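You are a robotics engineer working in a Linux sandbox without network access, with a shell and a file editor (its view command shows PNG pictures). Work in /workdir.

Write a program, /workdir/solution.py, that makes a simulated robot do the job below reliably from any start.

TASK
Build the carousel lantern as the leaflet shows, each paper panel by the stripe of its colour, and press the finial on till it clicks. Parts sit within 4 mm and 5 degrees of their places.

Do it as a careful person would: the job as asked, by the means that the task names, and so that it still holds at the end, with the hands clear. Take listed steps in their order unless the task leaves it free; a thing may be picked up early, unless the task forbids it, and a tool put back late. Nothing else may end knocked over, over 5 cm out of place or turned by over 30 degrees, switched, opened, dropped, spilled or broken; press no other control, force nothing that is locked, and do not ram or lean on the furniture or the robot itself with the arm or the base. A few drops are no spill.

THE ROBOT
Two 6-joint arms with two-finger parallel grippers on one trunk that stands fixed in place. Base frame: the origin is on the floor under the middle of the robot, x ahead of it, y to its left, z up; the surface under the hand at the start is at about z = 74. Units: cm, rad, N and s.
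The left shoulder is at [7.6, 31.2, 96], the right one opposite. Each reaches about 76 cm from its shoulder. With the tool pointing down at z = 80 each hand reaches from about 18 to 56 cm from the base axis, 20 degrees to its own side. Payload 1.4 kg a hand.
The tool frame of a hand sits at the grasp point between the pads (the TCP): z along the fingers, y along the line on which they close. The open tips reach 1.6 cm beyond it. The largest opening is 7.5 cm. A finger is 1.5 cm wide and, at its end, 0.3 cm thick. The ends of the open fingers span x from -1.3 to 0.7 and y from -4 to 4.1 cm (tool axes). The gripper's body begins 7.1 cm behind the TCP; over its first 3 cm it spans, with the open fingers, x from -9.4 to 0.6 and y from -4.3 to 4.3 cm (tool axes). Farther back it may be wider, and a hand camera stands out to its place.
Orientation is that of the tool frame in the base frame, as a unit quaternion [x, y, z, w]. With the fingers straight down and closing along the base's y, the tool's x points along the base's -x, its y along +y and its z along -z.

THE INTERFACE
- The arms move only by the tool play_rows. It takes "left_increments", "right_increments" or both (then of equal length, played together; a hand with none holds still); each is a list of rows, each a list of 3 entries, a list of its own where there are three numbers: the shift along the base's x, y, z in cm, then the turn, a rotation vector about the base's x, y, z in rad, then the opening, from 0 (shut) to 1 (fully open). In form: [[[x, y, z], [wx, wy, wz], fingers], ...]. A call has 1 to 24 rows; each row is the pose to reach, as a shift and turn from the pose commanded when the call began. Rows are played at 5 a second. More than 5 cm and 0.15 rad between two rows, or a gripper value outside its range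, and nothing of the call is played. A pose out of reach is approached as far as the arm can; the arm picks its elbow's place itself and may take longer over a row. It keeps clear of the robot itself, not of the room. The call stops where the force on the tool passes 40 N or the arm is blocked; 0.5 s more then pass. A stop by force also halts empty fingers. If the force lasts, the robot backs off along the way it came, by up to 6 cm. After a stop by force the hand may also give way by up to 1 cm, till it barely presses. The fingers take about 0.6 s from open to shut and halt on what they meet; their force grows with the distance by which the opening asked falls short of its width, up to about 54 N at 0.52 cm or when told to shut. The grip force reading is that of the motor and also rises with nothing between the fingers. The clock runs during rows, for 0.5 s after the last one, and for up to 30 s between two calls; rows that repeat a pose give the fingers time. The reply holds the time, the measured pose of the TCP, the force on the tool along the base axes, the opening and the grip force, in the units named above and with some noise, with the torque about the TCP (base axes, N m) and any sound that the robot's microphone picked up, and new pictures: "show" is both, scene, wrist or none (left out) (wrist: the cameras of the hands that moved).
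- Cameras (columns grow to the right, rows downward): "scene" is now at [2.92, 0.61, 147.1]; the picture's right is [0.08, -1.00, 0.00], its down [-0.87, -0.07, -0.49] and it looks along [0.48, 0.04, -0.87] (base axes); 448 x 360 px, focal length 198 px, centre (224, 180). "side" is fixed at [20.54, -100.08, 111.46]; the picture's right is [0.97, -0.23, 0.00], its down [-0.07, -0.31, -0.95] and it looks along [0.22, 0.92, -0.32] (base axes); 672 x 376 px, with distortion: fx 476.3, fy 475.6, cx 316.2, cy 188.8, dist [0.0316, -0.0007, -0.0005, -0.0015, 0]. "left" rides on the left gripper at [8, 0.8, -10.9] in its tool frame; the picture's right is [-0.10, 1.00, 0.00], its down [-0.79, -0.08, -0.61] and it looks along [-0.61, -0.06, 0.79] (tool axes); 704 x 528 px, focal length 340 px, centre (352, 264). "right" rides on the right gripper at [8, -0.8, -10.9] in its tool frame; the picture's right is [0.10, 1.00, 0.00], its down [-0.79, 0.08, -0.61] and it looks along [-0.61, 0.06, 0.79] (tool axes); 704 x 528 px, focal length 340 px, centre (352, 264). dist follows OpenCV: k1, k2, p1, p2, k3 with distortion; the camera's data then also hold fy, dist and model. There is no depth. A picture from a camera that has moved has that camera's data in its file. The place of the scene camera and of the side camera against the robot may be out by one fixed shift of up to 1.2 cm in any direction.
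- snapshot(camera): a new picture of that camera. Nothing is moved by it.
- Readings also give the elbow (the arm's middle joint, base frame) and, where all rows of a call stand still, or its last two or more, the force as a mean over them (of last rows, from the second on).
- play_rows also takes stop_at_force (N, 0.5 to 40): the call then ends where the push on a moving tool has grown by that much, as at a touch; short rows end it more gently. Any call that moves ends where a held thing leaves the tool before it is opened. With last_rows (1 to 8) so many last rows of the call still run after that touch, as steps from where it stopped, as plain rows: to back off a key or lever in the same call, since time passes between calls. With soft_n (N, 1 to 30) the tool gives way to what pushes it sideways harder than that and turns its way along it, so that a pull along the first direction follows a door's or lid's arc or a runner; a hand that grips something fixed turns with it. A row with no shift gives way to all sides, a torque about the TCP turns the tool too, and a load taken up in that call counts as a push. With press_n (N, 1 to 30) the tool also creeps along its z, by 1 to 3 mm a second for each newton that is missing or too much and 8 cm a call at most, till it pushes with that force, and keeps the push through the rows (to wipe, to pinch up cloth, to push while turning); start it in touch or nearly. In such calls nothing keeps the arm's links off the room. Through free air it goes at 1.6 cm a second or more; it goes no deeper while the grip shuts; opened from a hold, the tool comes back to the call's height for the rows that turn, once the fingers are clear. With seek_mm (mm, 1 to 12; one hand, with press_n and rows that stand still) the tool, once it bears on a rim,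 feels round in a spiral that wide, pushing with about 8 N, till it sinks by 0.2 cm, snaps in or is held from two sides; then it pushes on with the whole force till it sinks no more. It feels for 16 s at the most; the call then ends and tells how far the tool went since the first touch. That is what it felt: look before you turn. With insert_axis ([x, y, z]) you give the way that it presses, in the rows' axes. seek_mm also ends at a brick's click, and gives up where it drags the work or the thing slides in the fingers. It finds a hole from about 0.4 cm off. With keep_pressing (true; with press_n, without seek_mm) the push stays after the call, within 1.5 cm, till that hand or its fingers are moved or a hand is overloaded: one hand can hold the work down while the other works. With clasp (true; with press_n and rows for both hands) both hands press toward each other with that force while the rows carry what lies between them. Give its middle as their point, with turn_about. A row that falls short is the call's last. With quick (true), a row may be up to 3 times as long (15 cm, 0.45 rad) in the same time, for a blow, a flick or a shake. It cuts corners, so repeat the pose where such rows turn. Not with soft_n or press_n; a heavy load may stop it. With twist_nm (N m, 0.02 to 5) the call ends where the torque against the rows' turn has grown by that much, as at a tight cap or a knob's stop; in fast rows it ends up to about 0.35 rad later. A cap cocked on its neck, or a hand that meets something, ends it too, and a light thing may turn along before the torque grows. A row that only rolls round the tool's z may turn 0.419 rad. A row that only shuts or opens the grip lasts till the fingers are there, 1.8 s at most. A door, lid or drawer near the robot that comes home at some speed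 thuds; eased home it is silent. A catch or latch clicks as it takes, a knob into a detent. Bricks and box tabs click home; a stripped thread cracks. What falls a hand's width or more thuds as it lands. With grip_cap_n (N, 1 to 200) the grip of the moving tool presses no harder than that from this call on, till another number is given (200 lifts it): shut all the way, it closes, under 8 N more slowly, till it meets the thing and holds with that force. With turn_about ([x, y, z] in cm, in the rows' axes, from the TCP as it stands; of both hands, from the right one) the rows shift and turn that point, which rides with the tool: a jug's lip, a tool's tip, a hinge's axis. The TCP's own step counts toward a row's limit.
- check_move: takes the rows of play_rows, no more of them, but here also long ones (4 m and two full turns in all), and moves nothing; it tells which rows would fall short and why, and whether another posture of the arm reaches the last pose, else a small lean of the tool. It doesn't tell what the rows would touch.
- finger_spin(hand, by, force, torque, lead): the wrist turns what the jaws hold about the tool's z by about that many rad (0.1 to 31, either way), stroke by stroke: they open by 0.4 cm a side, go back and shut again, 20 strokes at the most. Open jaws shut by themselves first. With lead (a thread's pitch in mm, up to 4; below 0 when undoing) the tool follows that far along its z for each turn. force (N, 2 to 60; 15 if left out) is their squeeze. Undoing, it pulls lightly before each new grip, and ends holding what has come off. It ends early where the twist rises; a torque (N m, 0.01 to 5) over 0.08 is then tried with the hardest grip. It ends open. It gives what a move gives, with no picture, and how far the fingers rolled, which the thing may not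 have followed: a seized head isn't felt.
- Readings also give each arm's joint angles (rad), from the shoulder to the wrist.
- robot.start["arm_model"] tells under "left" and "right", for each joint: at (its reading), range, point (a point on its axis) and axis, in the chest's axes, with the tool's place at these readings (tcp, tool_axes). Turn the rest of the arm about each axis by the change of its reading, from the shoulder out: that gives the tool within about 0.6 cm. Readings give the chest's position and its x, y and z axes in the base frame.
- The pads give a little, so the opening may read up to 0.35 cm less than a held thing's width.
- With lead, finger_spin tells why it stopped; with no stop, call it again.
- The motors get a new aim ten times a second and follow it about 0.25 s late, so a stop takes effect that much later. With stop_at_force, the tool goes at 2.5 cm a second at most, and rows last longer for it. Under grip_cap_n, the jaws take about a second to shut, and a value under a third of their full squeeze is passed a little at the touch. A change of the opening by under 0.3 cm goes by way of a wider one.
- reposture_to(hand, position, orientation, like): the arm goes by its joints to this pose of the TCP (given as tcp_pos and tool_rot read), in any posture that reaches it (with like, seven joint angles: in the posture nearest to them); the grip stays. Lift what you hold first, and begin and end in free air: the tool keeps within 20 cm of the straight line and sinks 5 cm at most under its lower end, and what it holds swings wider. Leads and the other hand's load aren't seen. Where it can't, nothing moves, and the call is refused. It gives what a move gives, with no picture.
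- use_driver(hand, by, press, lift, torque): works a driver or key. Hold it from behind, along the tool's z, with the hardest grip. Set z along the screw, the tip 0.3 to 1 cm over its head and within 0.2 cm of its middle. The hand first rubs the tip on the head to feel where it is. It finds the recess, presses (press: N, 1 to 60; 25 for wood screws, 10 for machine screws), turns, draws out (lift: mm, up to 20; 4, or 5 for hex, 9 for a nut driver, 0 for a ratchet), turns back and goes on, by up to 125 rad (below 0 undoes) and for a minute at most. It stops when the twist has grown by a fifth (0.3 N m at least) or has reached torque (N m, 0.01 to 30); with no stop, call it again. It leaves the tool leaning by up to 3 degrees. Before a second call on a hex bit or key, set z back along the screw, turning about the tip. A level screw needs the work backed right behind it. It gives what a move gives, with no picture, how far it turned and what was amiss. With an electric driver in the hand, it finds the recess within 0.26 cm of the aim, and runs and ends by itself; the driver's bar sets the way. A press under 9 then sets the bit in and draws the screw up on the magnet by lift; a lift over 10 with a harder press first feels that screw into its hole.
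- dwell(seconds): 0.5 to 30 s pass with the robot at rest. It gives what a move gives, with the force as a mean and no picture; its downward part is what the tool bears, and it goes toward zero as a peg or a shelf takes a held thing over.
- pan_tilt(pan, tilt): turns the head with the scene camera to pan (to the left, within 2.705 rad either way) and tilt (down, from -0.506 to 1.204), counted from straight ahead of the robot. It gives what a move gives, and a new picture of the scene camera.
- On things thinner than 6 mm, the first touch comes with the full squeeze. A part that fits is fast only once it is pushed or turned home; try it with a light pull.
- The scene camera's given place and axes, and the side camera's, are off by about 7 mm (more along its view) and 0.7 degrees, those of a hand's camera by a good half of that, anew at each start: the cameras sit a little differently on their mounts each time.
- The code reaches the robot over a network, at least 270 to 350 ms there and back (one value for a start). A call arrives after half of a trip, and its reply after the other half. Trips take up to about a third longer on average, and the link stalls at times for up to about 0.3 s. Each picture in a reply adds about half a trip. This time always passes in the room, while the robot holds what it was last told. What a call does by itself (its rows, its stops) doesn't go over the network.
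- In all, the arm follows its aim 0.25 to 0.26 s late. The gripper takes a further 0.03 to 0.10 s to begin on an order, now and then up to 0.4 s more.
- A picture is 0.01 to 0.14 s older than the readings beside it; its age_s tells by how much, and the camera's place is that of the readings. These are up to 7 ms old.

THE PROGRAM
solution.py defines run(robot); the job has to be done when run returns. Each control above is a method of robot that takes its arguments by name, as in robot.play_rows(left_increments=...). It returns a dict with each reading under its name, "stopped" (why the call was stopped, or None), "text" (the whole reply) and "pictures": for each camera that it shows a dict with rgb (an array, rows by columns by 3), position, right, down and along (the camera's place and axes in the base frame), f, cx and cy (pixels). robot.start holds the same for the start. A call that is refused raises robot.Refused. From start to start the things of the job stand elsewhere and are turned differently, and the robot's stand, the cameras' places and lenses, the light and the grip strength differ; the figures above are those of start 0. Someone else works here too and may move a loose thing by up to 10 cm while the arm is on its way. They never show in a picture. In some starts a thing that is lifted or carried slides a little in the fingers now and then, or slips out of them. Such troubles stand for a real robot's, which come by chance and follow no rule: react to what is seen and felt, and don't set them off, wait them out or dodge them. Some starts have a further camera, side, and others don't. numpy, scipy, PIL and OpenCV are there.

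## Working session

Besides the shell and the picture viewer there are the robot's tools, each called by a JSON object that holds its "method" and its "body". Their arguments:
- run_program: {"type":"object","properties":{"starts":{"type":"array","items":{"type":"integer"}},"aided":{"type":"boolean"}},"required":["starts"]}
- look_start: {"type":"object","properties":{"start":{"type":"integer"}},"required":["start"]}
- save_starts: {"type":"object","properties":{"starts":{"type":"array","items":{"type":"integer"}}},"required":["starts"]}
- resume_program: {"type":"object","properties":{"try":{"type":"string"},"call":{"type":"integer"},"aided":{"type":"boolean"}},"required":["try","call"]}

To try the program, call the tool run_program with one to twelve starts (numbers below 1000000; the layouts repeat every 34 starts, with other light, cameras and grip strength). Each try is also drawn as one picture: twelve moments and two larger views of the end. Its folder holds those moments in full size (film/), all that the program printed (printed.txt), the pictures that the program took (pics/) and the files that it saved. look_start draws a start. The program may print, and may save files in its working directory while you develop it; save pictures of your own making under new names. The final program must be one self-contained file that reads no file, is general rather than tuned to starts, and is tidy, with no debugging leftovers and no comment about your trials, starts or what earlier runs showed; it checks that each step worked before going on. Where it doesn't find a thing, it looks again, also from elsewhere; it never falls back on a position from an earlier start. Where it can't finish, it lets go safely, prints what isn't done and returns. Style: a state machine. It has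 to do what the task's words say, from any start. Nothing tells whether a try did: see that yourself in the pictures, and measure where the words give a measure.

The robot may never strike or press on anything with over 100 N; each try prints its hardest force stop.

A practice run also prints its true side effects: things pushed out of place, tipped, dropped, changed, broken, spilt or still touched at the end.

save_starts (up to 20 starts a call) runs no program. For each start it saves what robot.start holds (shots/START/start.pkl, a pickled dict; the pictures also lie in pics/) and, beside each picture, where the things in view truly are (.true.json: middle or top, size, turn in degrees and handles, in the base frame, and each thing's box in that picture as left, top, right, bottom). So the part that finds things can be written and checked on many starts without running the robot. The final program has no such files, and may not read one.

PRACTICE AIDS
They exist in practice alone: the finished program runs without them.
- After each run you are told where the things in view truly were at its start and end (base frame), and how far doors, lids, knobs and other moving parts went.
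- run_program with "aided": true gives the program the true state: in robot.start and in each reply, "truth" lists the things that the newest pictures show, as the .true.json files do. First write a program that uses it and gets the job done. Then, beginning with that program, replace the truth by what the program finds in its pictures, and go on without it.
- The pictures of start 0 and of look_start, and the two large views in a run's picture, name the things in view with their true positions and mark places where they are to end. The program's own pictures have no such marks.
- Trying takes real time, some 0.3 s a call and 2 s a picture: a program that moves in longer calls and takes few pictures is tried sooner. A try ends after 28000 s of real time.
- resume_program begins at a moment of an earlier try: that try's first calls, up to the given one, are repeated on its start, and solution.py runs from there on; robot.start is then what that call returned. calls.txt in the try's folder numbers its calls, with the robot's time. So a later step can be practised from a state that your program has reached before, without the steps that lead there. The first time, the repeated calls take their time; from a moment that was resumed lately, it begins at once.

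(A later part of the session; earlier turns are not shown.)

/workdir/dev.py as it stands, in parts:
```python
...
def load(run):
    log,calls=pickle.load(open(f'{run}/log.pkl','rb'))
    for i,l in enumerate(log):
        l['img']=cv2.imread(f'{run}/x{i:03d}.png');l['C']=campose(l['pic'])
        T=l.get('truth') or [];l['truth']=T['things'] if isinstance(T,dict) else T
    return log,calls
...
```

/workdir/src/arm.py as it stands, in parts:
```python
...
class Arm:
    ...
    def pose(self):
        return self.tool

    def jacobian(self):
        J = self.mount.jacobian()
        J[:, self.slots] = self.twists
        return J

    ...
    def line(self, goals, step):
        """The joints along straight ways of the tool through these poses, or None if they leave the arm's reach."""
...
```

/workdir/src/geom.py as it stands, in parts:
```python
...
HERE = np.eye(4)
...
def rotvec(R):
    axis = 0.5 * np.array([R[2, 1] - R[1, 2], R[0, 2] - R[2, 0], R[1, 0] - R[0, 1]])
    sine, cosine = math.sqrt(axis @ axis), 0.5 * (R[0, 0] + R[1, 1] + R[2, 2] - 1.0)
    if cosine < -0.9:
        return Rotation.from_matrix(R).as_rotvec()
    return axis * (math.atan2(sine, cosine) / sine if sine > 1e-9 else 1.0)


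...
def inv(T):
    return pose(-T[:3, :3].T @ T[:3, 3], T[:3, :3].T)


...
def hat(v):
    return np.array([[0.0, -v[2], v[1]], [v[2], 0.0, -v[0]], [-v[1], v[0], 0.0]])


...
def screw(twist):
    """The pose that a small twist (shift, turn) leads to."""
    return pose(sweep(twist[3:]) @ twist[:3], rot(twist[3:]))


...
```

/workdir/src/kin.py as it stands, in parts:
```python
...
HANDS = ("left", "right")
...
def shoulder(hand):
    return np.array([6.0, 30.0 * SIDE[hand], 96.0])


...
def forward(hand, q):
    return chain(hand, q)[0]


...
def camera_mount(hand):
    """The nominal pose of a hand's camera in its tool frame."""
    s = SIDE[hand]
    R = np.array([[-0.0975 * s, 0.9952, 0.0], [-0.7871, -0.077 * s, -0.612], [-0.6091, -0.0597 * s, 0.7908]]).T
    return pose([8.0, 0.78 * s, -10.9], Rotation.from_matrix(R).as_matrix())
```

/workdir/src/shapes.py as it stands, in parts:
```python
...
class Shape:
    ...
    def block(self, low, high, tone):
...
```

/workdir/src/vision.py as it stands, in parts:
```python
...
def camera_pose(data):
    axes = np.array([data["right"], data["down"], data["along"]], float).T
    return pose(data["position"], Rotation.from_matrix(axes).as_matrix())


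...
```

```bash
cd /workdir; export OMP_NUM_THREADS=1 OPENBLAS_NUM_THREADS=1; cat > t89.py <<'E'
exec(open('/workdir/off.py').read())
rows=pickle.load(open('/tmp/pairs.pkl','rb'))
import collections
G=collections.defaultdict(list)
for run,hand,a,b,aim,data in rows: G[run,hand].append((a,b))
np.set_printoptions(precision=1,suppress=True,linewidth=220)
tot=collections.defaultdict(list)
for (run,hand),v in G.items():
    Y=[];M=collections.defaultdict(list)
    for a,b in v:
        A,Bm=forward(hand,a),forward(hand,b);R=A[:3,:3]
        Y.append(np.concatenate([10*(Bm-A)[:3,3],200*rotvec(Bm[:3,:3]@R.T)]))
        S=np.diag([10]*3+[200]*3);Z=np.zeros((3,3));I=np.eye(3)
        M['tool'].append(S@np.block([[R,Z],[Z,R]]));M['base3'].append(S@np.vstack([I,Z]));M['tool3'].append(S@np.vstack([R,Z]))
        M['base'].append(S@np.block([[I,-hat(A[:3,3]-shoulder(hand))],[Z,I]]));M['joint'].append(S@jacobian(hand,a))
        M['both3'].append(S@np.block([[I,R],[Z,Z]]))
    y=np.concatenate(Y);line=[];tot['none',hand].append(np.median(abs(y.reshape(-1,6)),0))
    for k,m in M.items():
        A=np.vstack(m);w=np.ones(len(y))
        for _ in range(5):
            x=np.linalg.lstsq(A*w[:,None],y*w,rcond=None)[0];r=y-A@x;w=1/np.sqrt(1+(r/.5)**2)
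        tot[k,hand].append(np.median(abs(r.reshape(-1,6)),0))
        if k in('base3','both3'): line.append((k,10*x))
    if hand=='left': print(run,hand,line)
np.set_printoptions(precision=2)
for k,v in sorted(tot.items(),key=lambda kv:kv[0][1]): print(k,np.mean(v,0))
for s in (35,40,41,49,58,59):
    st=pickle.load(open(f'shots/{s}/start.pkl','rb'));h='left';T=pose(st[h+'_tcp_pos'],Rotation.from_quat(st[h+'_tool_rot']).as_matrix())
    print(s,10*((camera_pose(st['pictures'][h])@inv(camera_mount(h)))[:3,3]-T[:3,3]))
E
python t89.py; python - <<'E'
import pickle
st=pickle.load(open('/workdir/shots/41/start.pkl','rb'));print(st['text'][:1500]);print(st['arm_model']['left'])
E
```

```text
34 left [('base3', array([-0.5, -0.6,  0.5])), ('both3', array([-0.3, -0.8,  0.2,  0. ,  0. , -0.5]))]
35 left [('base3', array([0.5, 0.8, 0.3])), ('both3', array([ 0.7,  0.7,  0.1,  0.1, -0.2, -0.4]))]
40 left [('base3', array([ 0.7, -0.1,  0.4])), ('both3', array([ 0.8, -0.3,  0.3,  0.2,  0. , -0.2]))]
41 left [('base3', array([-1.2,  0. ,  0.5])), ('both3', array([-1. , -0.2,  0.1, -0.1, -0.1, -0.6]))]
44 left [('base3', array([-0.3, -1. ,  0.6])), ('both3', array([-0.1, -1.2,  0.4,  0.1, -0.1, -0.4]))]
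48 left [('base3', array([-0.4, -0.7,  0.2])), ('both3', array([-0.2, -0.9,  0.1,  0.2,  0.1, -0.3]))]
49 left [('base3', array([1.2, 0.5, 0.4])), ('both3', array([ 1. ,  0.1,  0.1, -0. ,  0.3, -0.5]))]
52 left [('base3', array([0.5, 0.9, 0.4])), ('both3', array([ 0.7,  0.8,  0.4,  0.1,  0. , -0.3]))]
53 left [('base3', array([-0.9, -0. ,  0.4])), ('both3', array([-0.9, -0.3,  0.1,  0. ,  0.3, -0.4]))]
56 left [('base3', array([0.3, 0.4, 0.4])), ('both3', array([ 0.5,  0.4,  0.2, -0. , -0.1, -0.4]))]
58 left [('base3', array([-0. ,  1.2,  0.2])), ('both3', array([ 0.2,  0.9,  0.1,  0. ,  0.1, -0.4]))]
59 left [('base3', array([ 0.4, -0.6,  0.4])), ('both3', array([ 0.5, -0.7,  0.2,  0.1,  0.1, -0.4]))]
('none', 'left') [0.59 0.62 0.42 0.26 0.18 0.19]
('tool', 'left') [0.29 0.32 0.17 0.13 0.15 0.08]
('base3', 'left') [0.17 0.17 0.16 0.26 0.18 0.19]
('tool3', 'left') [0.29 0.32 0.17 0.26 0.18 0.19]
('base', 'left') [0.19 0.19 0.17 0.09 0.09 0.08]
('joint', 'left') [0.21 0.21 0.17 0.12 0.12 0.12]
('both3', 'left') [0.12 0.12 0.15 0.26 0.18 0.19]
('none', 'right') [0.23 0.21 0.32 0.24 0.18 0.18]
('tool', 'right') [0.16 0.16 0.16 0.16 0.15 0.09]
('base3', 'right') [0.17 0.16 0.16 0.24 0.18 0.18]
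('tool3', 'right') [0.16 0.16 0.16 0.24 0.18 0.18]
('base', 'right') [0.17 0.17 0.17 0.09 0.08 0.07]
('joint', 'right') [0.2  0.18 0.16 0.1  0.1  0.1 ]
('both3', 'right') [0.14 0.12 0.13 0.24 0.18 0.18]
35 [0.73 0.58 0.81]
40 [ 0.71 -0.02  0.37]
41 [-1.22 -0.25  0.95]
49 [0.65 0.12 0.36]
58 [0.13 1.16 0.73]
59 [ 0.23 -0.6   0.94]
t: 0.0
left_tcp_pos: [27.7, 44.6, 98.62]
left_tool_rot: [-0.004, 1.0, 0.002, -0.006]
left_contact_force: [0.8, 0.2, 1.4]
left_wrist_torque: [0.03, 0.03, 0.0]
left_opening: 7.47
left_grasp_force: 0.1
left_joint angles: [-0.506, 0.112, 0.0, 1.686, 1.354, 1.58, -0.497]
left_elbow: [10.15, 32.4, 122.41]
right_tcp_pos: [30.1, -14.03, 100.26]
right_tool_rot: [-0.006, 1.0, 0.003, -0.003]
right_contact_force: [0.1, 0.4, 0.0]
right_wrist_torque: [0.05, 0.0, -0.01]
right_opening: 7.52
right_grasp_force: 0.0
right_joint angles: [0.508, 0.215, 0.0, 1.499, 1.429, 1.562, 0.496]
right_elbow: [12.59, -26.4, 121.51]
chest position: [0.01, 0.01, 96.01]
chest axes: [[1.0, -0.0004, 0.0], [0.0004, 1.0, 0.0], [0.0, 0.0, 1.0]]
head pan, tilt: [-0.127, 0.97]
{'at': [-0.50632, 0.111, 0.0, 1.68564, 1.35472, 1.58022, -0.49707], 'range': [[-2.58309, 3.01942], [-1.53589, 2.05949], [0.0, 0.0], [0.03491, 3.05433], [-1.53589, 1.53589], [0.03491, 3.10669], [-2.05949, 2.05949]], 'point': [[6.0, 30.0, -4.09], [7.75, 30.97, 0.0], [7.75, 30.97, 0.0], [10.31, 32.39, 26.24], [32.36, 44.62, 26.6], [35.75, 46.5, 19.16], [32.25, 44.6, 15.67]], 'axis': [[0.0, 0.0, -1.0], [-0.485, 0.8745, 0.0], [0.0, 0.0, 0.0], [-0.485, 0.8745, 0.0], [-0.485, 0.8745, 0.0], [0.8745, 0.485, -0.0098], [0.0131, -0.0035, 0.9999]], 'slides': [False, False, False, False, False, False, False], 'tcp': [27.68, 44.6, 2.63], 'tool_axes': [[-0.9999, -0.0093, 0.0131], [-0.0093, 1.0, 0.0036], [-0.0131, 0.0035, -0.9999]]}
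```

```bash
cd /workdir; export OMP_NUM_THREADS=1 OPENBLAS_NUM_THREADS=1; cat > t90.py <<'E'
exec(open('/workdir/off.py').read())
rows=pickle.load(open('/tmp/pairs.pkl','rb'))
import collections
G=collections.defaultdict(list)
for run,hand,a,b,aim,data in rows: G[run,hand].append((a,b))
np.set_printoptions(precision=2,suppress=True,linewidth=220)
for hand in HANDS:
  for where in ('tcp','cam'):
    for it in range(2):
        if it==0: dz=np.zeros(6)
        res=[];tool=[]
        for (run,h),v in G.items():
            if h!=hand: continue
            P=HERE if where=='tcp' else camera_mount(hand)
            Y=[];Rs=[]
            for a,b in v:
                A,Bm=forward(hand,a)@screw(dz)@P,forward(hand,b)@P
                Y.append(np.concatenate([(Bm-A)[:3,3],rotvec(Bm[:3,:3]@A[:3,:3].T)]));Rs.append(forward(hand,a)[:3,:3])
            Y=np.array(Y);r=Y-np.median(Y,0);res.append(r)
            tool.append((np.array(Rs),Y))
        r=np.vstack(res)
        print(hand,where,it,'shift pct50,90,99',np.percentile(10*np.linalg.norm(r[:,:3],axis=1),[50,90,99]),'turn',np.percentile(1e3*np.linalg.norm(r[:,3:],axis=1),[50,90,99]))
        A=np.vstack([(R-R.mean(0)).reshape(-1,3) for R,Y in tool]);
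        for k in (0,3):
            y=np.concatenate([np.clip(Y[:,k:k+3]-Y[:,k:k+3].mean(0),-.1,.1).ravel() for R,Y in tool]);dz[k:k+3]+=np.linalg.lstsq(A,y,rcond=None)[0]
    print('   mount twist',10*dz[:3],1e3*dz[3:])
E
python t90.py
```

```text
left tcp 0 shift pct50,90,99 [0.36 0.73 1.88] turn [0.86 1.96 5.68]
left tcp 1 shift pct50,90,99 [0.31 0.64 1.88] turn [0.86 1.97 5.75]
   mount twist [ 0.12  0.04 -0.34] [-0.06 -0.17 -0.19]
left cam 0 shift pct50,90,99 [0.34 0.65 1.56] turn [0.86 1.96 5.68]
left cam 1 shift pct50,90,99 [0.28 0.54 1.53] turn [0.86 1.97 5.75]
   mount twist [ 0.09  0.07 -0.37] [-0.06 -0.17 -0.19]
right tcp 0 shift pct50,90,99 [0.36 0.64 1.21] turn [0.88 1.92 4.55]
right tcp 1 shift pct50,90,99 [0.3  0.53 1.15] turn [0.89 1.92 4.51]
   mount twist [ 0.07 -0.06 -0.37] [-0.03 -0.05 -0.13]
right cam 0 shift pct50,90,99 [0.34 0.59 1.23] turn [0.88 1.92 4.55]
right cam 1 shift pct50,90,99 [0.26 0.49 1.14] turn [0.89 1.92 4.51]
   mount twist [ 0.08 -0.05 -0.35] [-0.03 -0.05 -0.13]
```

```bash
cd /workdir && cat src/arm.py
```

```text
# ---------------------------------------------------------------- one arm

OPEN = 7.5
BACKLASH = np.array([3.6, 1.4, 0.4, 0.4, 1.9, 1.0]) * 1e-3
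FRICTION = np.array([[4.1, 4.5, 3.1, 7.8, 9.6, 9.7],                 # how far a joint trails its aim: without load,
                     [0.0, 1.8, 2.0, 6.7, 13.0, 0.0]]) * 1e-3       # and more for each N m
DROOP = np.array([0.0, -0.3, -0.65, 0.0, -6.0, 0.0]) * 1e-3          # the aim at which it is unstrained, for each N m
PULSE = np.array([[13.0, 9.8, 8.0, 13.1, 15.9, 13.0],                # the least pulse of the aim that moves a joint,
                  [0.0, 2.7, 2.7, 5.4, 22.0, 0.0]]) * 1e-3          # likewise
PULSE_GAIN = np.array([0.62, 0.75, 0.7, 0.47, 0.5, 0.47])           # the share of the rest that the joint follows
SCATTER = np.array([1.8, 2.5, 2.7, 1.5, 1.1, 0.8]) * 1e-3           # how far it is off after a pulse
STIFFNESS = np.array([80.0, 80.0, 80.0, 10.0, 10.0, 10.0]) * 100    # N cm / rad
FEELERS = np.array([0.005, 1.0, 0.005, 1.0, 1.0, 0.005])           # how readily a joint is used for a touch
SAG = np.array([0.9, 1.1, 4.5, 13.0]) * 1e-3
SLACK = 2e-3
BOTH_WAYS = np.array([[1.0], [-1.0]])
STRAIGHT = 0.8                                                      # an elbow bent less makes much of small errors,
STRETCH = np.array([0.0, -0.5, 1.0, -0.5, 0.0, 0.0])                # and the joints then stray in this way
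BENDING = np.array([3.0, 2.5, 2.0, 3.0, 5.0, 2.0]) * 1e-3


def finger_balls():
    """Balls that fill a finger whose pad is the plane y = 0."""
    rows = []
    for z, radius in ((1.38, 0.22), (0.95, 0.22), (0.5, 0.25), (0.0, 0.25), (-0.5, 0.28), (-1.1, 0.35),
                      (-1.8, 0.5), (-2.7, 0.7), (-3.8, 0.95), (-5.0, 1.1), (-6.1, 1.15)):
        far = np.interp(z, (-5.1, -4.1, -1.8, 0.0, 1.6), (-9.5, -6.3, -3.2, -1.5, -0.6)) + radius
        count = int((0.7 - radius - far) / (1.5 * radius)) + 2
        rows += [(x, radius, z, radius) for x in np.linspace(far, 0.7 - radius, count)]
    return np.array(rows)


FINGER_BALLS = finger_balls()
PALM_BALLS = np.array([(x, y, -8.4, 1.5) for x in (-0.9, -3.2, -5.6, -7.9) for y in (-3.2, -1.1, 1.1, 3.2)]
                      + [(-0.1, y, -6.8, 0.85) for y in np.linspace(-3.6, 3.6, 9)]
                      + [(x, y, -7.1, 0.9) for x in (-1.6, -3.1, -4.6, -6.1, -7.6) for y in (-1.3, 0, 1.3)]
                      + [(-4.4, 0, -11.5, 3.2), (-4.4, 0, -14.5, 3.1), (-4.4, 0, -17.5, 3.1)]
                      + [(x, 0, -13.2 + 0.1 * x, 0.9) for x in (0.0, 1.7, 3.4, 5.1)])


def gravity_torques(hand, q):
    _, p, axes = chain(hand, q)
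    centres = np.array([(p[1] + p[2]) / 2, (p[2] + p[3]) / 2, (p[3] + p[4]) / 2, p[4] - 5.3 * axes[5]])
    weights = np.array([1.5, 1.0, 0.45, 1.2]) * 0.0981
    levers = [weights[j - 1:] @ (centres[j - 1:] - p[j]) for j in range(1, 5)]
    return np.array([0.0, *(lever[0] * axis[1] - lever[1] * axis[0] for lever, axis in zip(levers, axes[1:])), 0.0])


def moved_balls(T, balls):
    return np.column_stack([apply(T, balls[:, :3]), balls[:, 3]])


class Arm:
    """What an arm's readings mean, and how to aim it so that it truly arrives."""

    def __init__(self, rig, hand):
        self.rig, self.world, self.hand = rig, rig.world, hand
        self.world.arms.append(self)
        self.mount = Body(self.world, hand + " mount")
        self.world.put(self.mount, pose(shoulder(hand)), [1.5, 1.5, 1.0, 0.007, 0.007, 0.0])
        self.slots = self.world.reserve(self, 22)
        self.errors = np.concatenate([np.zeros(6), SAG, BACKLASH, np.zeros(6)])
        sigma = np.concatenate([[0.025, 0.025, 0.025, 0.05, 0.04, 0.05], 0.4 * SAG + 4e-4,
                                0.25 * BACKLASH + 2e-4, [SLACK] * 6])
        self.world.covariance[self.slots, self.slots] = np.diag(sigma ** 2)
        self.camera = Body(self.world, hand + " camera")
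        self.world.put(self.camera, camera_mount(hand), [0.25, 0.25, 0.6, 0.008, 0.008, 0.008], self)
        self.read = self.joints_in(rig.robot.start)
        self.aim = self.read.copy()
        self.play, self.lean = np.zeros(6), np.zeros(6)
        self.more_trail, self.more_pulse, self.drift = np.zeros((2, 6)), np.zeros((2, 6)), 0.0      # learnt on the way
        self.grip, self.opening, self.held = OPEN, OPEN, None
        self.is_adrift = False      # the robot's aim is not quite known
        self.barred = []            # postures that the robot refuses, each with the other arm's if that is why
        self.refresh()
        self.world.measure(None, self, self.tool, np.diag([1.5, 1.5, 1.5, 0, 0, 0]), np.zeros(6))

    # ---- as a node of the world

    def basis(self, q, play):
        G = np.zeros((6, 22))
        G[:, :6] = G[:, 16:] = np.eye(6)
        G[:, 6:10] = np.diag(gravity_torques(self.hand, q))[:, 1:5]
        G[:, 10:16] = -np.diag(play)
        return G

    def refresh(self):
        G = self.basis(self.read, self.play)
        self.joints = self.read + G @ self.errors
        self.offset = self.mount.local @ pose(-shoulder(self.hand))
        self.tool, points, axes = self.chain(self.joints)
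        self.twists = np.vstack([np.cross(points, axes).T, axes.T]) @ G

    def chain(self, q):
        T, points, axes = chain(self.hand, q)
        return self.offset @ T, apply(self.offset, points), axes @ self.offset[:3, :3].T

    def tool_at(self, q):
        return self.offset @ forward(self.hand, q)

    def joints_for(self, tool):
        return inverse(self.hand, inv(self.offset) @ tool)

    def joints_near(self, tool, start):
        """The joints for a tool pose; where it is just out of reach, those that come nearest to it; else None."""
        q = self.joints_for(tool)
        if self.margin(q) > 0.012:
            return q

        def miss(joints):
            T = self.tool_at(joints)
            return np.concatenate([T[:3, 3] - tool[:3, 3], 7.0 * rotvec(T[:3, :3] @ tool[:3, :3].T)])

        low, high = JOINT_LOW + 0.012 + [0, 0, LEAST_BEND + 0.012, 0, 0, 0], JOINT_HIGH - 0.012
        bounds = np.array([low, high]) + self.joints - self.read
        fit = least_squares(miss, np.clip(start, *bounds), bounds=bounds, xtol=1e-4)
        return fit.x if np.linalg.norm(fit.fun) < 0.6 else None

    def margin(self, q):
        """How much room the joints have in this true posture; negative when it is out of reach."""
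        return -1.0 if q is None else joint_margin(q - self.joints + self.read)

    def pose(self):
        return self.tool

    def jacobian(self):
        J = self.mount.jacobian()
        J[:, self.slots] = self.twists
        return J

    def correct(self, step):
        self.errors += step[self.slots]
        self.refresh()

    def hand_balls(self, opening):
        fingers = [(FINGER_BALLS + [0, opening / 2, 0, 0]) * [1, side, 1, 1] for side in (-1, 1)]
        return np.vstack(fingers + [PALM_BALLS, [8.3, 0.8 * SIDE[self.hand], -12.2, 2.0]])

    def balls(self, q=None, local=None):
        """Balls that fill the arm, and those given in the tool's frame, with these joints."""
        T, p, axes = self.chain(self.joints if q is None else q)
        links = [(*(p[1] + share * (p[2] - p[1])), 4.5) for share in (0.5, 0.75, 1.0)]
        links += [(*(p[3] + share * (p[2] + 5.0 * UP - p[3])), 4.2) for share in (0.0, 0.2, 0.4, 0.6, 0.8, 1.0)]
        links.append((*(p[4] + 7.0 * axes[4] + 0.3 * (p[3] - p[4])), 4.6))
        return np.vstack([moved_balls(T, self.hand_balls(self.opening) if local is None else local), links])

    # ---- readings

    def joints_in(self, reply):
        """The joints as read, from all that a reply tells of them."""
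        q = joints_from_reading(self.hand, reply[self.hand + "_joint angles"])
        T = forward(self.hand, q)
        turn = Rotation.from_quat(reply[self.hand + "_tool_rot"]).as_matrix()
        miss = np.concatenate([reply[self.hand + "_tcp_pos"] - T[:3, 3], rotvec(turn @ T[:3, :3].T)])
        trust = np.repeat([1 / 0.015, 1 / 0.0014], 3)
        J = jacobian(self.hand, q) * trust[:, None]
        return q + np.linalg.solve(J.T @ J + np.eye(6) / 0.0012 ** 2, J.T @ (miss * trust))

    def note(self, read, play=None):
        """Takes in a new reading; what the model cannot explain fades as the arm moves on."""
        change = read - self.read
        self.play = np.clip(self.play + change / BACKLASH, -1, 1) if play is None else play
        keep = math.exp(-np.abs(change).max() / 0.3)
        slack = slice(self.slots.stop - 6, self.slots.stop)
        P = self.world.covariance
        P[slack] *= keep
        P[:, slack] *= keep
        P[slack, slack] += np.diag((1 - keep ** 2) * SLACK ** 2 + np.minimum(0.15 * np.abs(change), 5e-4) ** 2)
        self.errors[16:] *= keep
        self.drift *= keep
        self.read = read
        self.refresh()

    def by_load(self, table, q):
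        return table[0] + table[1] * np.abs(gravity_torques(self.hand, q))

    def trail(self, q):
        """How far each joint trails its aim in this posture: on its way up, and on its way down."""
        middle = DROOP * gravity_torques(self.hand, q) + self.drift * STRETCH
        return middle + BOTH_WAYS * self.by_load(FRICTION, q) + self.more_trail

    def calm(self):
        """The aim that leaves all joints at rest where they are."""
        return self.read + self.trail(self.read).mean(0)

    def note_drift(self):
        """Takes in how much farther from its aim a nearly straight elbow rests than its friction explains."""
        if self.read[2] < STRAIGHT:
            off, (high, low) = self.aim[2] - self.read[2], self.trail(self.read)[:, 2]
            self.drift = float(np.clip(self.drift + off - np.clip(off, low, high), -0.08, 0.08))

    # ---- moving

    def rows(self, aims):
        """The argument of a call whose rows aim at these joints."""
        start = forward(self.hand, self.aim)
        poses = [forward(self.hand, q) for q in aims]
        return {self.hand + "_increments": [[(T[:3, 3] - start[:3, 3]).tolist(), rotvec(T[:3, :3] @ start[:3, :3].T).tolist(),
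                                             self.grip / OPEN] for T in poses]}

    def send(self, aims, **options):
        """Plays rows that aim at these joints; false if the arm was stopped or fell short."""
        for k in range(0, len(aims), 24):
            self.reply = self.rig.call("play_rows", **self.rows(aims[k:k + 24]), **options)
            self.aim = aims[k:k + 24][-1].copy()
            if self.reply["stopped"] or "out of reach" in self.reply["text"]:
                self.note(self.joints_in(self.reply))
                for arm in self.rig.arms if self.reply["stopped"] else [self]:
                    arm.aim, arm.lean, arm.is_adrift = arm.read.copy(), np.zeros(6), True
                if not self.reply["stopped"]:
                    self.aim_anew()
                return False
        return True

    def aim_anew(self):
        """After a stop or a move that fell short, this sets the robot's aim to what it is thought to be."""
        T = forward(self.hand, self.aim)
        with contextlib.suppress(self.rig.robot.Refused):
            if self.is_adrift:
                self.rig.call("reposture_to", hand=self.hand, position=T[:3, 3].tolist(),
                              orientation=Rotation.from_matrix(T[:3, :3]).as_quat().tolist(),
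                              like=list(self.reply[self.hand + "_joint angles"]))
                self.is_adrift = False

    def may_follow(self, path):
        """Asks the robot whether the arm would meet the robot itself on a path; such a posture is then barred."""
        some = np.unique(np.linspace(0, len(path) - 1, 24).round().astype(int))
        aims = np.clip(self.lead(path)[0], JOINT_LOW + 0.003, JOINT_HIGH - 0.003)[some]
        with contextlib.suppress(self.rig.robot.Refused):
            clash = re.search(r"row (\d+): the arm would meet the (\w+)", self.rig.robot.check_move(**self.rows(aims))["text"])
            if clash:
                log('BARRED', clash[0], len(some))  #D
                theirs = self.rig.other(self).joints if clash[2] == "other" else None
                self.barred.append((path[some[min(int(clash[1]), len(some)) - 1]], theirs))
                return False
        return True

    def in_steps(self, aims):
        """The same aims, with rows put in between where one would be too long."""
        rows, last = [], self.aim
        for q in np.clip(aims, JOINT_LOW + 0.003, JOINT_HIGH - 0.003):
            A, B = forward(self.hand, last), forward(self.hand, q)
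            count = int(max(distance(A, B) / 4.8, angle(A, B) / 0.144)) + 1
            rows += [last + (q - last) * (k + 1) / count for k in range(count)]
            last = q
        return rows

    def lead(self, path):
        """Aims that take the true joints along a path, each joint led by its friction.

        Also gives, for the path's end, each joint's play, the way it goes, and how far it has gone that way.
        """
        aims, last, play, lean = [], self.joints, self.play, self.lean
        edge, stretch = last, np.zeros(6)
        for q in path:
            going = np.abs(q - edge) > 0.0015
            way = np.where(going, np.sign(q - edge), lean)
            stretch = np.where(way == lean, stretch, 0.0) + np.abs(q - last)
            edge, play, lean, last = np.where(going, q, edge), np.where(going, way, play), way, q
            aims.append(q - self.basis(q, play) @ self.errors + ((1 + BOTH_WAYS * lean) * self.trail(q)).mean(0))
        return aims, play, lean, stretch

    def follow(self, path, rest=1, free=True):
        """Takes the true joints along a path, a row for each point; where it is free, their friction is learnt."""
        aims, play, self.lean, stretch = self.lead(path)
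        before = self.read
        if not self.send(self.in_steps(aims + [aims[-1]] * rest)):
            return False
        read = self.joints_in(self.reply)
        self.note(read, np.where(stretch > 0.012, play, np.clip(self.play + (read - before) / BACKLASH, -1, 1)))
        if not free:
            self.strained()
        elif read[2] < STRAIGHT:
            self.note_drift()
        else:
            which, bound = ((self.lean < 0).astype(int), np.arange(6)), 0.5 * self.by_load(FRICTION, read)
            self.more_trail[which] += 0.15 * (stretch > 0.03) * np.clip(self.aim - read - self.trail(read)[which], -bound, bound)
        return True

    def strained(self):
        """A push bends the arm in ways that its readings do not show."""
        slack = slice(self.slots.stop - 6, self.slots.stop)
        self.world.covariance[slack, slack] += np.diag(np.square(BENDING))

    def line(self, goals, step):
        """The joints along straight ways of the tool through these poses, or None if they leave the arm's reach."""
        path = [self.joints]
        for start, goal in zip([self.tool] + goals, goals):
            count = int(max(distance(start, goal) / step, angle(start, goal) / (0.04 * step))) + 1
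            for k in range(count):
                path.append(self.joints_near(between(start, goal, (k + 1) / count), path[-1]))
                if path[-1] is None:
                    return None
        return path[1:]

    def glide(self, goals, step, free=True):
        path = self.line(goals, step)
        return path is not None and self.follow(path, free=free)

    def nudge(self, change):
        """Knocks some joints on by small steps, with one short pulse of their aims, and leaves all calm."""
        way = np.sign(change) * (np.abs(change) > 3e-4)
        wanted = np.abs(way) * (change + BACKLASH * (way - self.play))
        which = (way < 0).astype(int), np.arange(6)
        calm, before, usual = self.calm(), self.read, self.by_load(PULSE, self.read)
        pulse, self.lean = usual + self.more_pulse[which], np.zeros(6)
        if not self.send(self.in_steps([calm, calm + way * pulse + wanted / PULSE_GAIN, calm + wanted])):
            return False
        self.note(self.joints_in(self.reply))
        self.note_drift()
        log('    nudge', wanted * 1e3, (self.read - before) * 1e3, pulse * 1e3, 'drift', 1e3 * self.drift)  #D
        short = way * (wanted - self.read + before) / PULSE_GAIN
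        self.more_pulse[which] = np.clip(self.more_pulse[which] + 0.3 * short, -0.4 * usual, 0.4 * usual)
        return True

    def levers(self, point):
        """How a frame that rides on the tool shifts and turns with each joint."""
        J = jacobian(self.hand, self.joints)
        J[:3] -= hat(self.tool[:3, :3] @ point[:3, 3]) @ J[3:]
        return J

    def fall(self, point):
        """The shift of such a frame when the shoulder alone lowers it by 1 cm."""
        J = self.levers(point)
        return -J[:3, 1] / J[2, 1]

    def miss(self, point, goal, tolerance, height=0.0):
        """How far such a frame is from its goal, and what each joint does about it, in tolerances.

        With a height, it is to be so far up the arc on which the shoulder would lower it to the goal.
        """
        here, skew = self.tool @ point, np.eye(6)
        error = np.concatenate([goal[:3, 3] - here[:3, 3], rotvec(goal[:3, :3] @ here[:3, :3].T)])
        if height:
            error[:3] -= height * self.fall(point)
            skew[:2, 2] = self.fall(point)[:2]
        weigh = np.kron(np.eye(2), goal[:3, :3].T) @ skew / np.asarray(tolerance, float)[:, None]
        return weigh @ error, weigh @ self.levers(point)

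    def is_at(self, *target):
        return np.abs(self.miss(*target)[0]).max() <= 1.0

    def settle(self, *target, tries=5):
        """Nudges the joints that help most until the frame is within the tolerance (in the goal's axes)."""
        for _ in range(tries):
            if self.is_at(*target):
                break
            error, J = self.miss(*target)
            options = []
            for used in list(itertools.product((0.0, 1.0), repeat=6))[1:]:
                A = J * used
                change = np.linalg.solve(A.T @ A + np.eye(6) / 0.03 ** 2, A.T @ error)
                change *= min(1.0, 0.03 / max(np.abs(change).max(), 1e-9))
                risk = np.square(A).sum(0) @ (SCATTER ** 2 + np.square(0.25 * change))
                options.append((np.square(error - A @ change).sum() + risk, change))
            left, change = cheapest(options)
            if left > 0.85 * error @ error or not self.nudge(change):
                break
        return self.is_at(*target)

    def feel(self, point, shifts, step=0.2):
        """Takes such a frame through small shifts, mostly with the shoulder and the soft wrist, ready for a touch."""
        J, path, last = self.levers(point)[:3], [], np.zeros(3)
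        steer = (J * FEELERS).T @ np.linalg.inv((J * FEELERS) @ J.T)
        for shift in shifts:
            for s in np.linspace(last, shift, int(np.linalg.norm(shift - last) / step) + 2)[1:]:
                path.append(self.joints + steer @ s)
            last = shift
        self.lean = np.zeros(6)
        return self.follow(path, free=False)

    def press(self, point, force):
        """Pushes such a frame down with about this force."""
        push = -force * self.levers(point)[2] / STIFFNESS
        push += self.by_load(FRICTION, self.read) * np.sign(push) * [0, 1, 1, 0, 0, 0]
        if self.send(self.in_steps([self.calm() + push] * 3)):
            self.note(self.joints_in(self.reply))
        self.strained()

    def relax(self):
        """Takes the strain off the joints, so that the hand will not jump when it lets go."""
        self.lean = np.zeros(6)
        if self.send(self.in_steps([self.calm()])):
            self.note(self.joints_in(self.reply))

    def fingers(self, width, force=None):
        """Opens or shuts the grip to this width, with the arm at rest."""
        self.grip = min(width, OPEN)
        options = {} if force is None else {"grip_cap_n": force}
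        if self.send([self.aim] * (4 if width == 0.0 else 2), **options):
            self.note(self.joints_in(self.reply))


class Rig:
    """The robot with its two arms and its cameras."""

    def __init__(self, robot):
        self.robot, self.world = robot, World()
        self.arms = [Arm(self, hand) for hand in HANDS]
        self.head = Body(self.world, "scene camera")
        self.has_clicked = False

    def listen(self, reply):
        sounds = [line for line in reply["text"].splitlines() if line.startswith("heard")]
        self.has_clicked |= any("snap" in sound or "click" in sound for sound in sounds)
        return reply

    def call(self, name, **arguments):
        reply = self.listen(getattr(self.robot, name)(**arguments))
        for arm in self.arms:
            arm.opening = float(reply[arm.hand + "_opening"])
            if arm.hand + "_increments" not in arguments:
                read = arm.joints_in(reply)
                if distance(forward(arm.hand, read), forward(arm.hand, arm.read)) > 0.06:
                    arm.note(read)
        return reply

    def other(self, arm):
        return self.arms[1 - self.arms.index(arm)]

    def look(self, arm):
        data = self.listen(self.robot.snapshot(camera=arm.hand))["pictures"][arm.hand]
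        read = inverse(arm.hand, camera_pose(data) @ inv(camera_mount(arm.hand)))
        if read is not None and np.abs(read - arm.read).max() < 0.05:
            arm.note(read)
        rail = [(0.3, y, z) for y in np.linspace(-3, 3, 13) for z in (-7.6, -8.2, -8.8)]
        return Picture(self.world, arm.camera, data, apply(arm.tool, rail))

    def look_from_above(self):
        data = self.robot.snapshot(camera="scene")["pictures"]["scene"]
        self.world.put(self.head, camera_pose(data), [0.5, 0.5, 0.8, 0.012, 0.012, 0.012])
        slab = [(x, y, 86.0) for x in range(6, 15, 2) for y in range(-16, 17, 4)]
        return Picture(self.world, self.head, data, np.array(slab))
```

```bash
cd /workdir && cat src/job.py
```

```text
# ---------------------------------------------------------------- the job, as a state machine

State = enum.Enum("State", "SURVEY CHOOSE FIND MAKE_WAY TAKE PASS_ON BRING FIT SEAT CLICK RELEASE CHECK "
                           "DRAW_NEAR TIDY INSPECT RECOVER SET_DOWN GIVE_UP PARK DONE")
PATIENCE = 7.0      # the setbacks allowed for one part
SLACKS = ((0.0, 0.0), (0.05, 2.0), (0.5, 8.0), (1.0, 12.0))      # how far a placing is skimped, and the cost of that
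TRIES = 6           # the tries at a hole before the part is lifted and viewed anew


class Job:
    """Each state is a method that does one step, checks it, and gives the next state."""

    def __init__(self, robot):
        self.rig = Rig(robot)
        self.kit = Kit(self.rig)
        self.hands = Hands(self.kit)
        self.search = Search(self.hands)
        self.part, self.sought, self.plan = None, None, None
        self.arms, self.goal, self.slack, self.tries = [], None, 0.0, 0
        self.is_surveyed, self.searched = False, set()
        self.setbacks, self.failures = collections.Counter(), 0      # for each part, and in the present hold
        self.trouble = None

    def run(self):
        state = State.SURVEY
        while state is not State.DONE:
            log('==', state.name, self.part and self.part.name, 'cpu', _time.process_time())  #D
            try:
                state = getattr(self, state.name.lower())()
            except Exception as trouble:
                log('TROUBLE', repr(trouble) if isinstance(trouble, Trouble) else _tb.format_exc())  #D
                state = self.after_trouble(state, trouble)
        self.report()

    def after_trouble(self, state, trouble):
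        if state in (State.GIVE_UP, State.PARK):
            return State.PARK if state is State.GIVE_UP else State.DONE
        self.trouble = trouble
        self.setbacks[self.part] += 0.4 if isinstance(trouble, Changed) else 1.0
        self.failures += state in (State.FIT, State.SEAT, State.CLICK) and not isinstance(trouble, Changed)
        return State.RECOVER if self.setbacks[self.part] < PATIENCE else State.GIVE_UP

    def holder(self):
        return next((arm for arm in self.rig.arms if arm.held is not None), None)

    def has_clicked(self):
        return self.part is self.kit.finial and self.rig.has_clicked

    def report(self):
        left = [part.name for part in self.kit.to_do()]
        if left:
            print("Not done: %s (%s)." % (", ".join(left), self.trouble))
        else:
            print("The lantern is built and the finial has clicked.")
        if self.rack_offset() > 4.5:
            print("Not done: the rack is not back in its place.")

    def rack_offset(self):
        """How far the robot has slid the rack from its place."""
        rack = self.kit.rack
        return distance(rack.slid @ rack.pose(), rack.pose()) if rack.is_known() else 0.0

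    # ---- getting ready

    def survey(self):
        if not self.search.overview():
            raise Trouble("the base or the rack is not found")
        self.search.calibrate()
        if not self.search.read_rack():
            self.search.find(self.kit.rack)
            raise Trouble("the rack is not seen clearly")
        self.is_surveyed = True
        return State.CHOOSE

    def choose(self):
        """Picks the next part, the hand for it and the grip."""
        kit = self.kit
        parts = kit.next_parts()
        if not parts:
            return State.TIDY
        if self.part not in parts:
            self.part = parts[0]
        missing = [thing for thing in (kit.base, kit.rack) if thing.is_missed]
        missing += [thing for thing in kit.loose() if isinstance(thing, Part) and thing not in self.searched
                    and (not thing.is_known() or thing.hint or (thing in parts and not thing.is_sure()))]
        missing += [part for part in parts if not part.is_known() or part.hint or part.is_missed]
        if missing:
            self.sought = missing[0]
            return State.FIND
        parts = sorted(parts, key=lambda part: (part is not self.part or not self.setbacks[part], part.pose()[0, 3]))
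        for part in parts:
            cost, *plan = Placing(part, part.next_places()).best_pick()
            log('pick', part.name, cost, plan and plan[0].hand)  #D
            if cost < math.inf:
                self.part, self.plan = part, plan
                return State.TAKE
        self.part = parts[0]
        return State.MAKE_WAY

    def find(self):
        self.searched.add(self.sought)
        if not self.search.find(self.sought) and (self.sought in self.kit.next_parts() or self.sought.is_missed):
            self.setbacks[self.part] += 2.0
            raise Trouble("the %s is not found" % self.sought.name)
        return State.CHOOSE if self.holder() is None else State.RECOVER

    def make_way(self):
        """No hand can do the part as things stand: the rack or the base is slid a little, or the part is laid nearer."""
        kit, part = self.kit, self.part
        if Placing(part, part.next_places()).least_cost() == math.inf:
            carrier, goal = kit.base, best_slide(kit.base, lambda: hardest_placing(kit), 5.0)
        else:
            carrier, goal = kit.rack, best_slide(kit.rack, lambda: Placing(part, part.next_places()).best_pick()[0], 8.0)
        if goal is None:
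            starts = [] if part.is_stowed else picks(part)
            if not starts:
                part.is_missed = True
                raise Trouble("no hand can bring the %s to its place" % part.name)
            self.plan = starts[0][1:3]
            return State.TAKE
        self.setbacks[part] += 0.4
        self.hands.drag(carrier, goal)
        return State.CHOOSE if self.setbacks[part] < PATIENCE else State.GIVE_UP

    def draw_near(self):
        """With the spindle as a handle, draws the base to where all the rest can be placed."""
        goal = best_slide(self.kit.base, lambda: hardest_placing(self.kit), 5.0)
        if goal is not None:
            self.hands.drag(self.kit.base, goal)
        return State.CHOOSE

    # ---- one part

    def take(self):
        arm, hold = self.plan
        self.failures = 0
        self.hands.take(arm, self.part, hold)
        return State.BRING

    def bring(self):
        arm, part = self.holder(), self.part
        placing, hold = Placing(part, part.next_places()), inv(part.local)
        for self.slack, risk in SLACKS:
            cost, goal = placing.direct(arm, hold, self.slack)
            if cost < math.inf:
                break
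        way = placing.best_way([(0.0, arm, hold)], (cost + risk + 4.0 * self.failures,))
        log('way', cost, way[0], len(way), 'slack', self.slack)  #D
        if len(way) > 1:
            self.plan = way[3:]
            return State.PASS_ON
        if cost == math.inf:
            return State.SET_DOWN
        self.arms, self.goal = self.hands.bring(arm, goal, self.slack)
        self.tries, self.rig.has_clicked = 0, False
        return State.FIT

    def pass_on(self):
        self.setbacks[self.part] += 0.3
        self.hands.pass_on(self.holder(), *self.plan)
        self.failures = 0
        return State.BRING if self.setbacks[self.part] < PATIENCE else State.GIVE_UP

    def fit(self):
        """One try at getting the part's tips into their place."""
        arm, part = self.arms[0], self.part
        way = part.ways_in[self.tries % len(part.ways_in)]
        if way == "lean" and self.hands.can_lean(arm, self.goal):
            self.goal = self.hands.lean_in(self.arms, self.goal)
        else:
            offset = 0.15 * (self.tries > 1) * rot_z(RANDOM.uniform(0.0, 2 * math.pi))[0]
            self.goal = self.hands.lower_in(self.arms, self.goal, "stir" if way == "lean" else way, offset)
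        log('>> FIT', way, part.name, show(inv(self.goal @ pose(part.entry * UP) @ part.mouth) @ part.pose() @ part.mouth), np.array(part.over(self.goal)))  #D
        if part.is_in(self.goal) or self.has_clicked():
            return State.SEAT
        self.tries += 1
        if self.tries == TRIES:
            raise Trouble("the %s does not go into its place" % part.name)
        self.hands.lift_out(arm, self.goal, 1.2 - 0.3 * self.slack)
        self.kit.world.loosen(part, SLIDE, arm.tool)
        return State.FIT

    def seat(self):
        """Lowers the part to the bottom of its place, a few centimetres at a time."""
        arm, part = self.arms[0], self.part
        low = part.heights(self.slack)[0]
        height = part.over(self.goal)[1] - low
        aim = height - 3.2 if height > 4.0 else -0.2
        self.hands.carry(arm, [shifted(self.goal, (low + aim) * UP)], 0.5 if height > 4.0 else 0.3)
        self.goal = self.hands.measure(self.arms, self.goal)
        if part is self.kit.finial:
            return State.CLICK
        if aim < 0.0 and part.over(self.goal)[1] > low + 0.25:
            arm.press(part.local, 3.0)
            self.goal = self.hands.measure(self.arms, self.goal)
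        aside, now = part.over(self.goal)
        log('>> SEAT', part.name, show(inv(self.goal) @ part.pose()), aside, now, np.array(arm.reply[arm.hand + '_contact_force']))  #D
        if aside > 0.6 or now - low > (height - 1.0 if aim > 0.0 else 0.45):
            raise Trouble("the %s sticks on its way down" % part.name)
        return State.SEAT if aim > 0.0 else State.RELEASE

    def click(self):
        for force in (4.0, 8.0, 12.0, 17.0):
            if not self.has_clicked():
                self.arms[0].press(self.part.local, force)
        if not self.has_clicked():
            raise Trouble("the finial does not click")
        return State.RELEASE

    def release(self):
        self.hands.let_go(self.arms[0], self.kit.base)
        return State.CHECK

    def check(self):
        """Sees whether the part stays in its place with the hand away."""
        part = self.part
        is_seen = any([self.hands.look(arm, *part.bearers(), part)[part] for arm in self.arms])
        is_seen = self.search.make_sure(part, is_seen)
        log('>> CHECK', part.name, is_seen, show(inv(part.nearest_place(part.pose())) @ part.pose()))  #D
        if not self.has_clicked() and not (is_seen and part.is_right()):
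            part.is_missed = not is_seen
            raise Trouble("the %s does not sit right" % part.name)
        self.kit.fix(part)
        return State.DRAW_NEAR if part is self.kit.spindle else State.CHOOSE

    # ---- the end

    def tidy(self):
        """Slides the rack back, if it was drawn far."""
        rack, self.part = self.kit.rack, None
        if self.rack_offset() < 2.5:
            return State.INSPECT
        if not self.search.find(rack):
            raise Trouble("the rack is not found")
        goals = [between(rack.pose(), inv(rack.slid) @ rack.pose(), share) for share in (1.0, 0.85, 0.7, 0.55)]
        goal = next((T for T in goals if not in_the_way(rack, T) and best_handle(rack, T)[0] < math.inf), None)
        if goal is None:
            return State.INSPECT
        self.setbacks[None] += 1.0
        self.hands.drag(rack, goal)
        return State.TIDY if self.setbacks[None] < PATIENCE else State.INSPECT

    def inspect(self):
        """A last look at the whole lantern, from both sides."""
        kit = self.kit
        parts = [part for part in kit.panels + [kit.frame, kit.finial] if part.is_placed]
        for arm in self.rig.arms:
            wish = liking(-0.8 * SIDE[arm.hand], 60 * DEGREE)
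            picture, _ = self.search.view(arm, around(kit.base.pose()[:3, 3] + 10 * UP, 8.0), 34.0, wish, kit.base)
            for part in parts if picture is not None else ():
                picture.locate(part)
            self.hands.rest(arm)
        for part in parts:
            self.search.make_sure(part, True)
            log('>> END', part.name, show(inv(part.nearest_place(part.pose())) @ part.pose()))  #D
            if not part.is_right(0.0):
                part.is_placed, self.trouble = False, "it has shifted since it was placed"
        return State.PARK

    def recover(self):
        if self.has_clicked():
            self.kit.fix(self.part)
            return State.CHOOSE if self.holder() is None else State.RELEASE
        for arm in self.rig.arms:
            self.hands.come_clear(arm)
        if not self.is_surveyed:
            return State.SURVEY
        if self.holder() is None:
            return State.CHOOSE
        self.sought = next((thing for thing in (self.kit.base, self.kit.rack) if thing.is_missed), None)
        if self.sought is not None:
            return State.FIND
        if self.failures:
            self.search.close_look(self.kit.base, self.kit.base.pose()[:3, 3], liking(None, 50 * DEGREE))
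        return State.BRING if self.holder().held is self.part else State.SET_DOWN

    def set_down(self):
        """The part is of no use in this grip: it is laid down, to be taken anew."""
        self.setbacks[self.part] += 1.0
        self.hands.set_down(self.holder())
        return State.CHOOSE if self.setbacks[self.part] < PATIENCE else State.GIVE_UP

    def give_up(self):
        """Lets go of all, as gently as can be."""
        hands = self.hands
        if self.has_clicked() and self.holder() is not None:
            hands.let_go(self.holder(), self.kit.base)
        steps = (hands.come_clear, hands.set_down, hands.put_down_here, hands.rest, hands.put_down_here)
        for arm, step in itertools.product(self.rig.arms, steps):
            if arm.held is not None or step == hands.come_clear:
                with contextlib.suppress(Trouble):
                    step(arm)
        if self.is_surveyed and self.part is not None and self.part not in (self.kit.spindle, self.kit.frame): log('SKIP', self.part.name); [s.remove(self.part) for s in self.kit.steps if self.part in s and s.__class__ is list]; self.part = None; return State.CHOOSE  #D
        return State.PARK

    def park(self):
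        for arm in self.rig.arms:
            self.hands.rest(arm)
        return State.DONE


def run(robot):
    robot = instrument(robot)  #D
    Job(robot).run()
```

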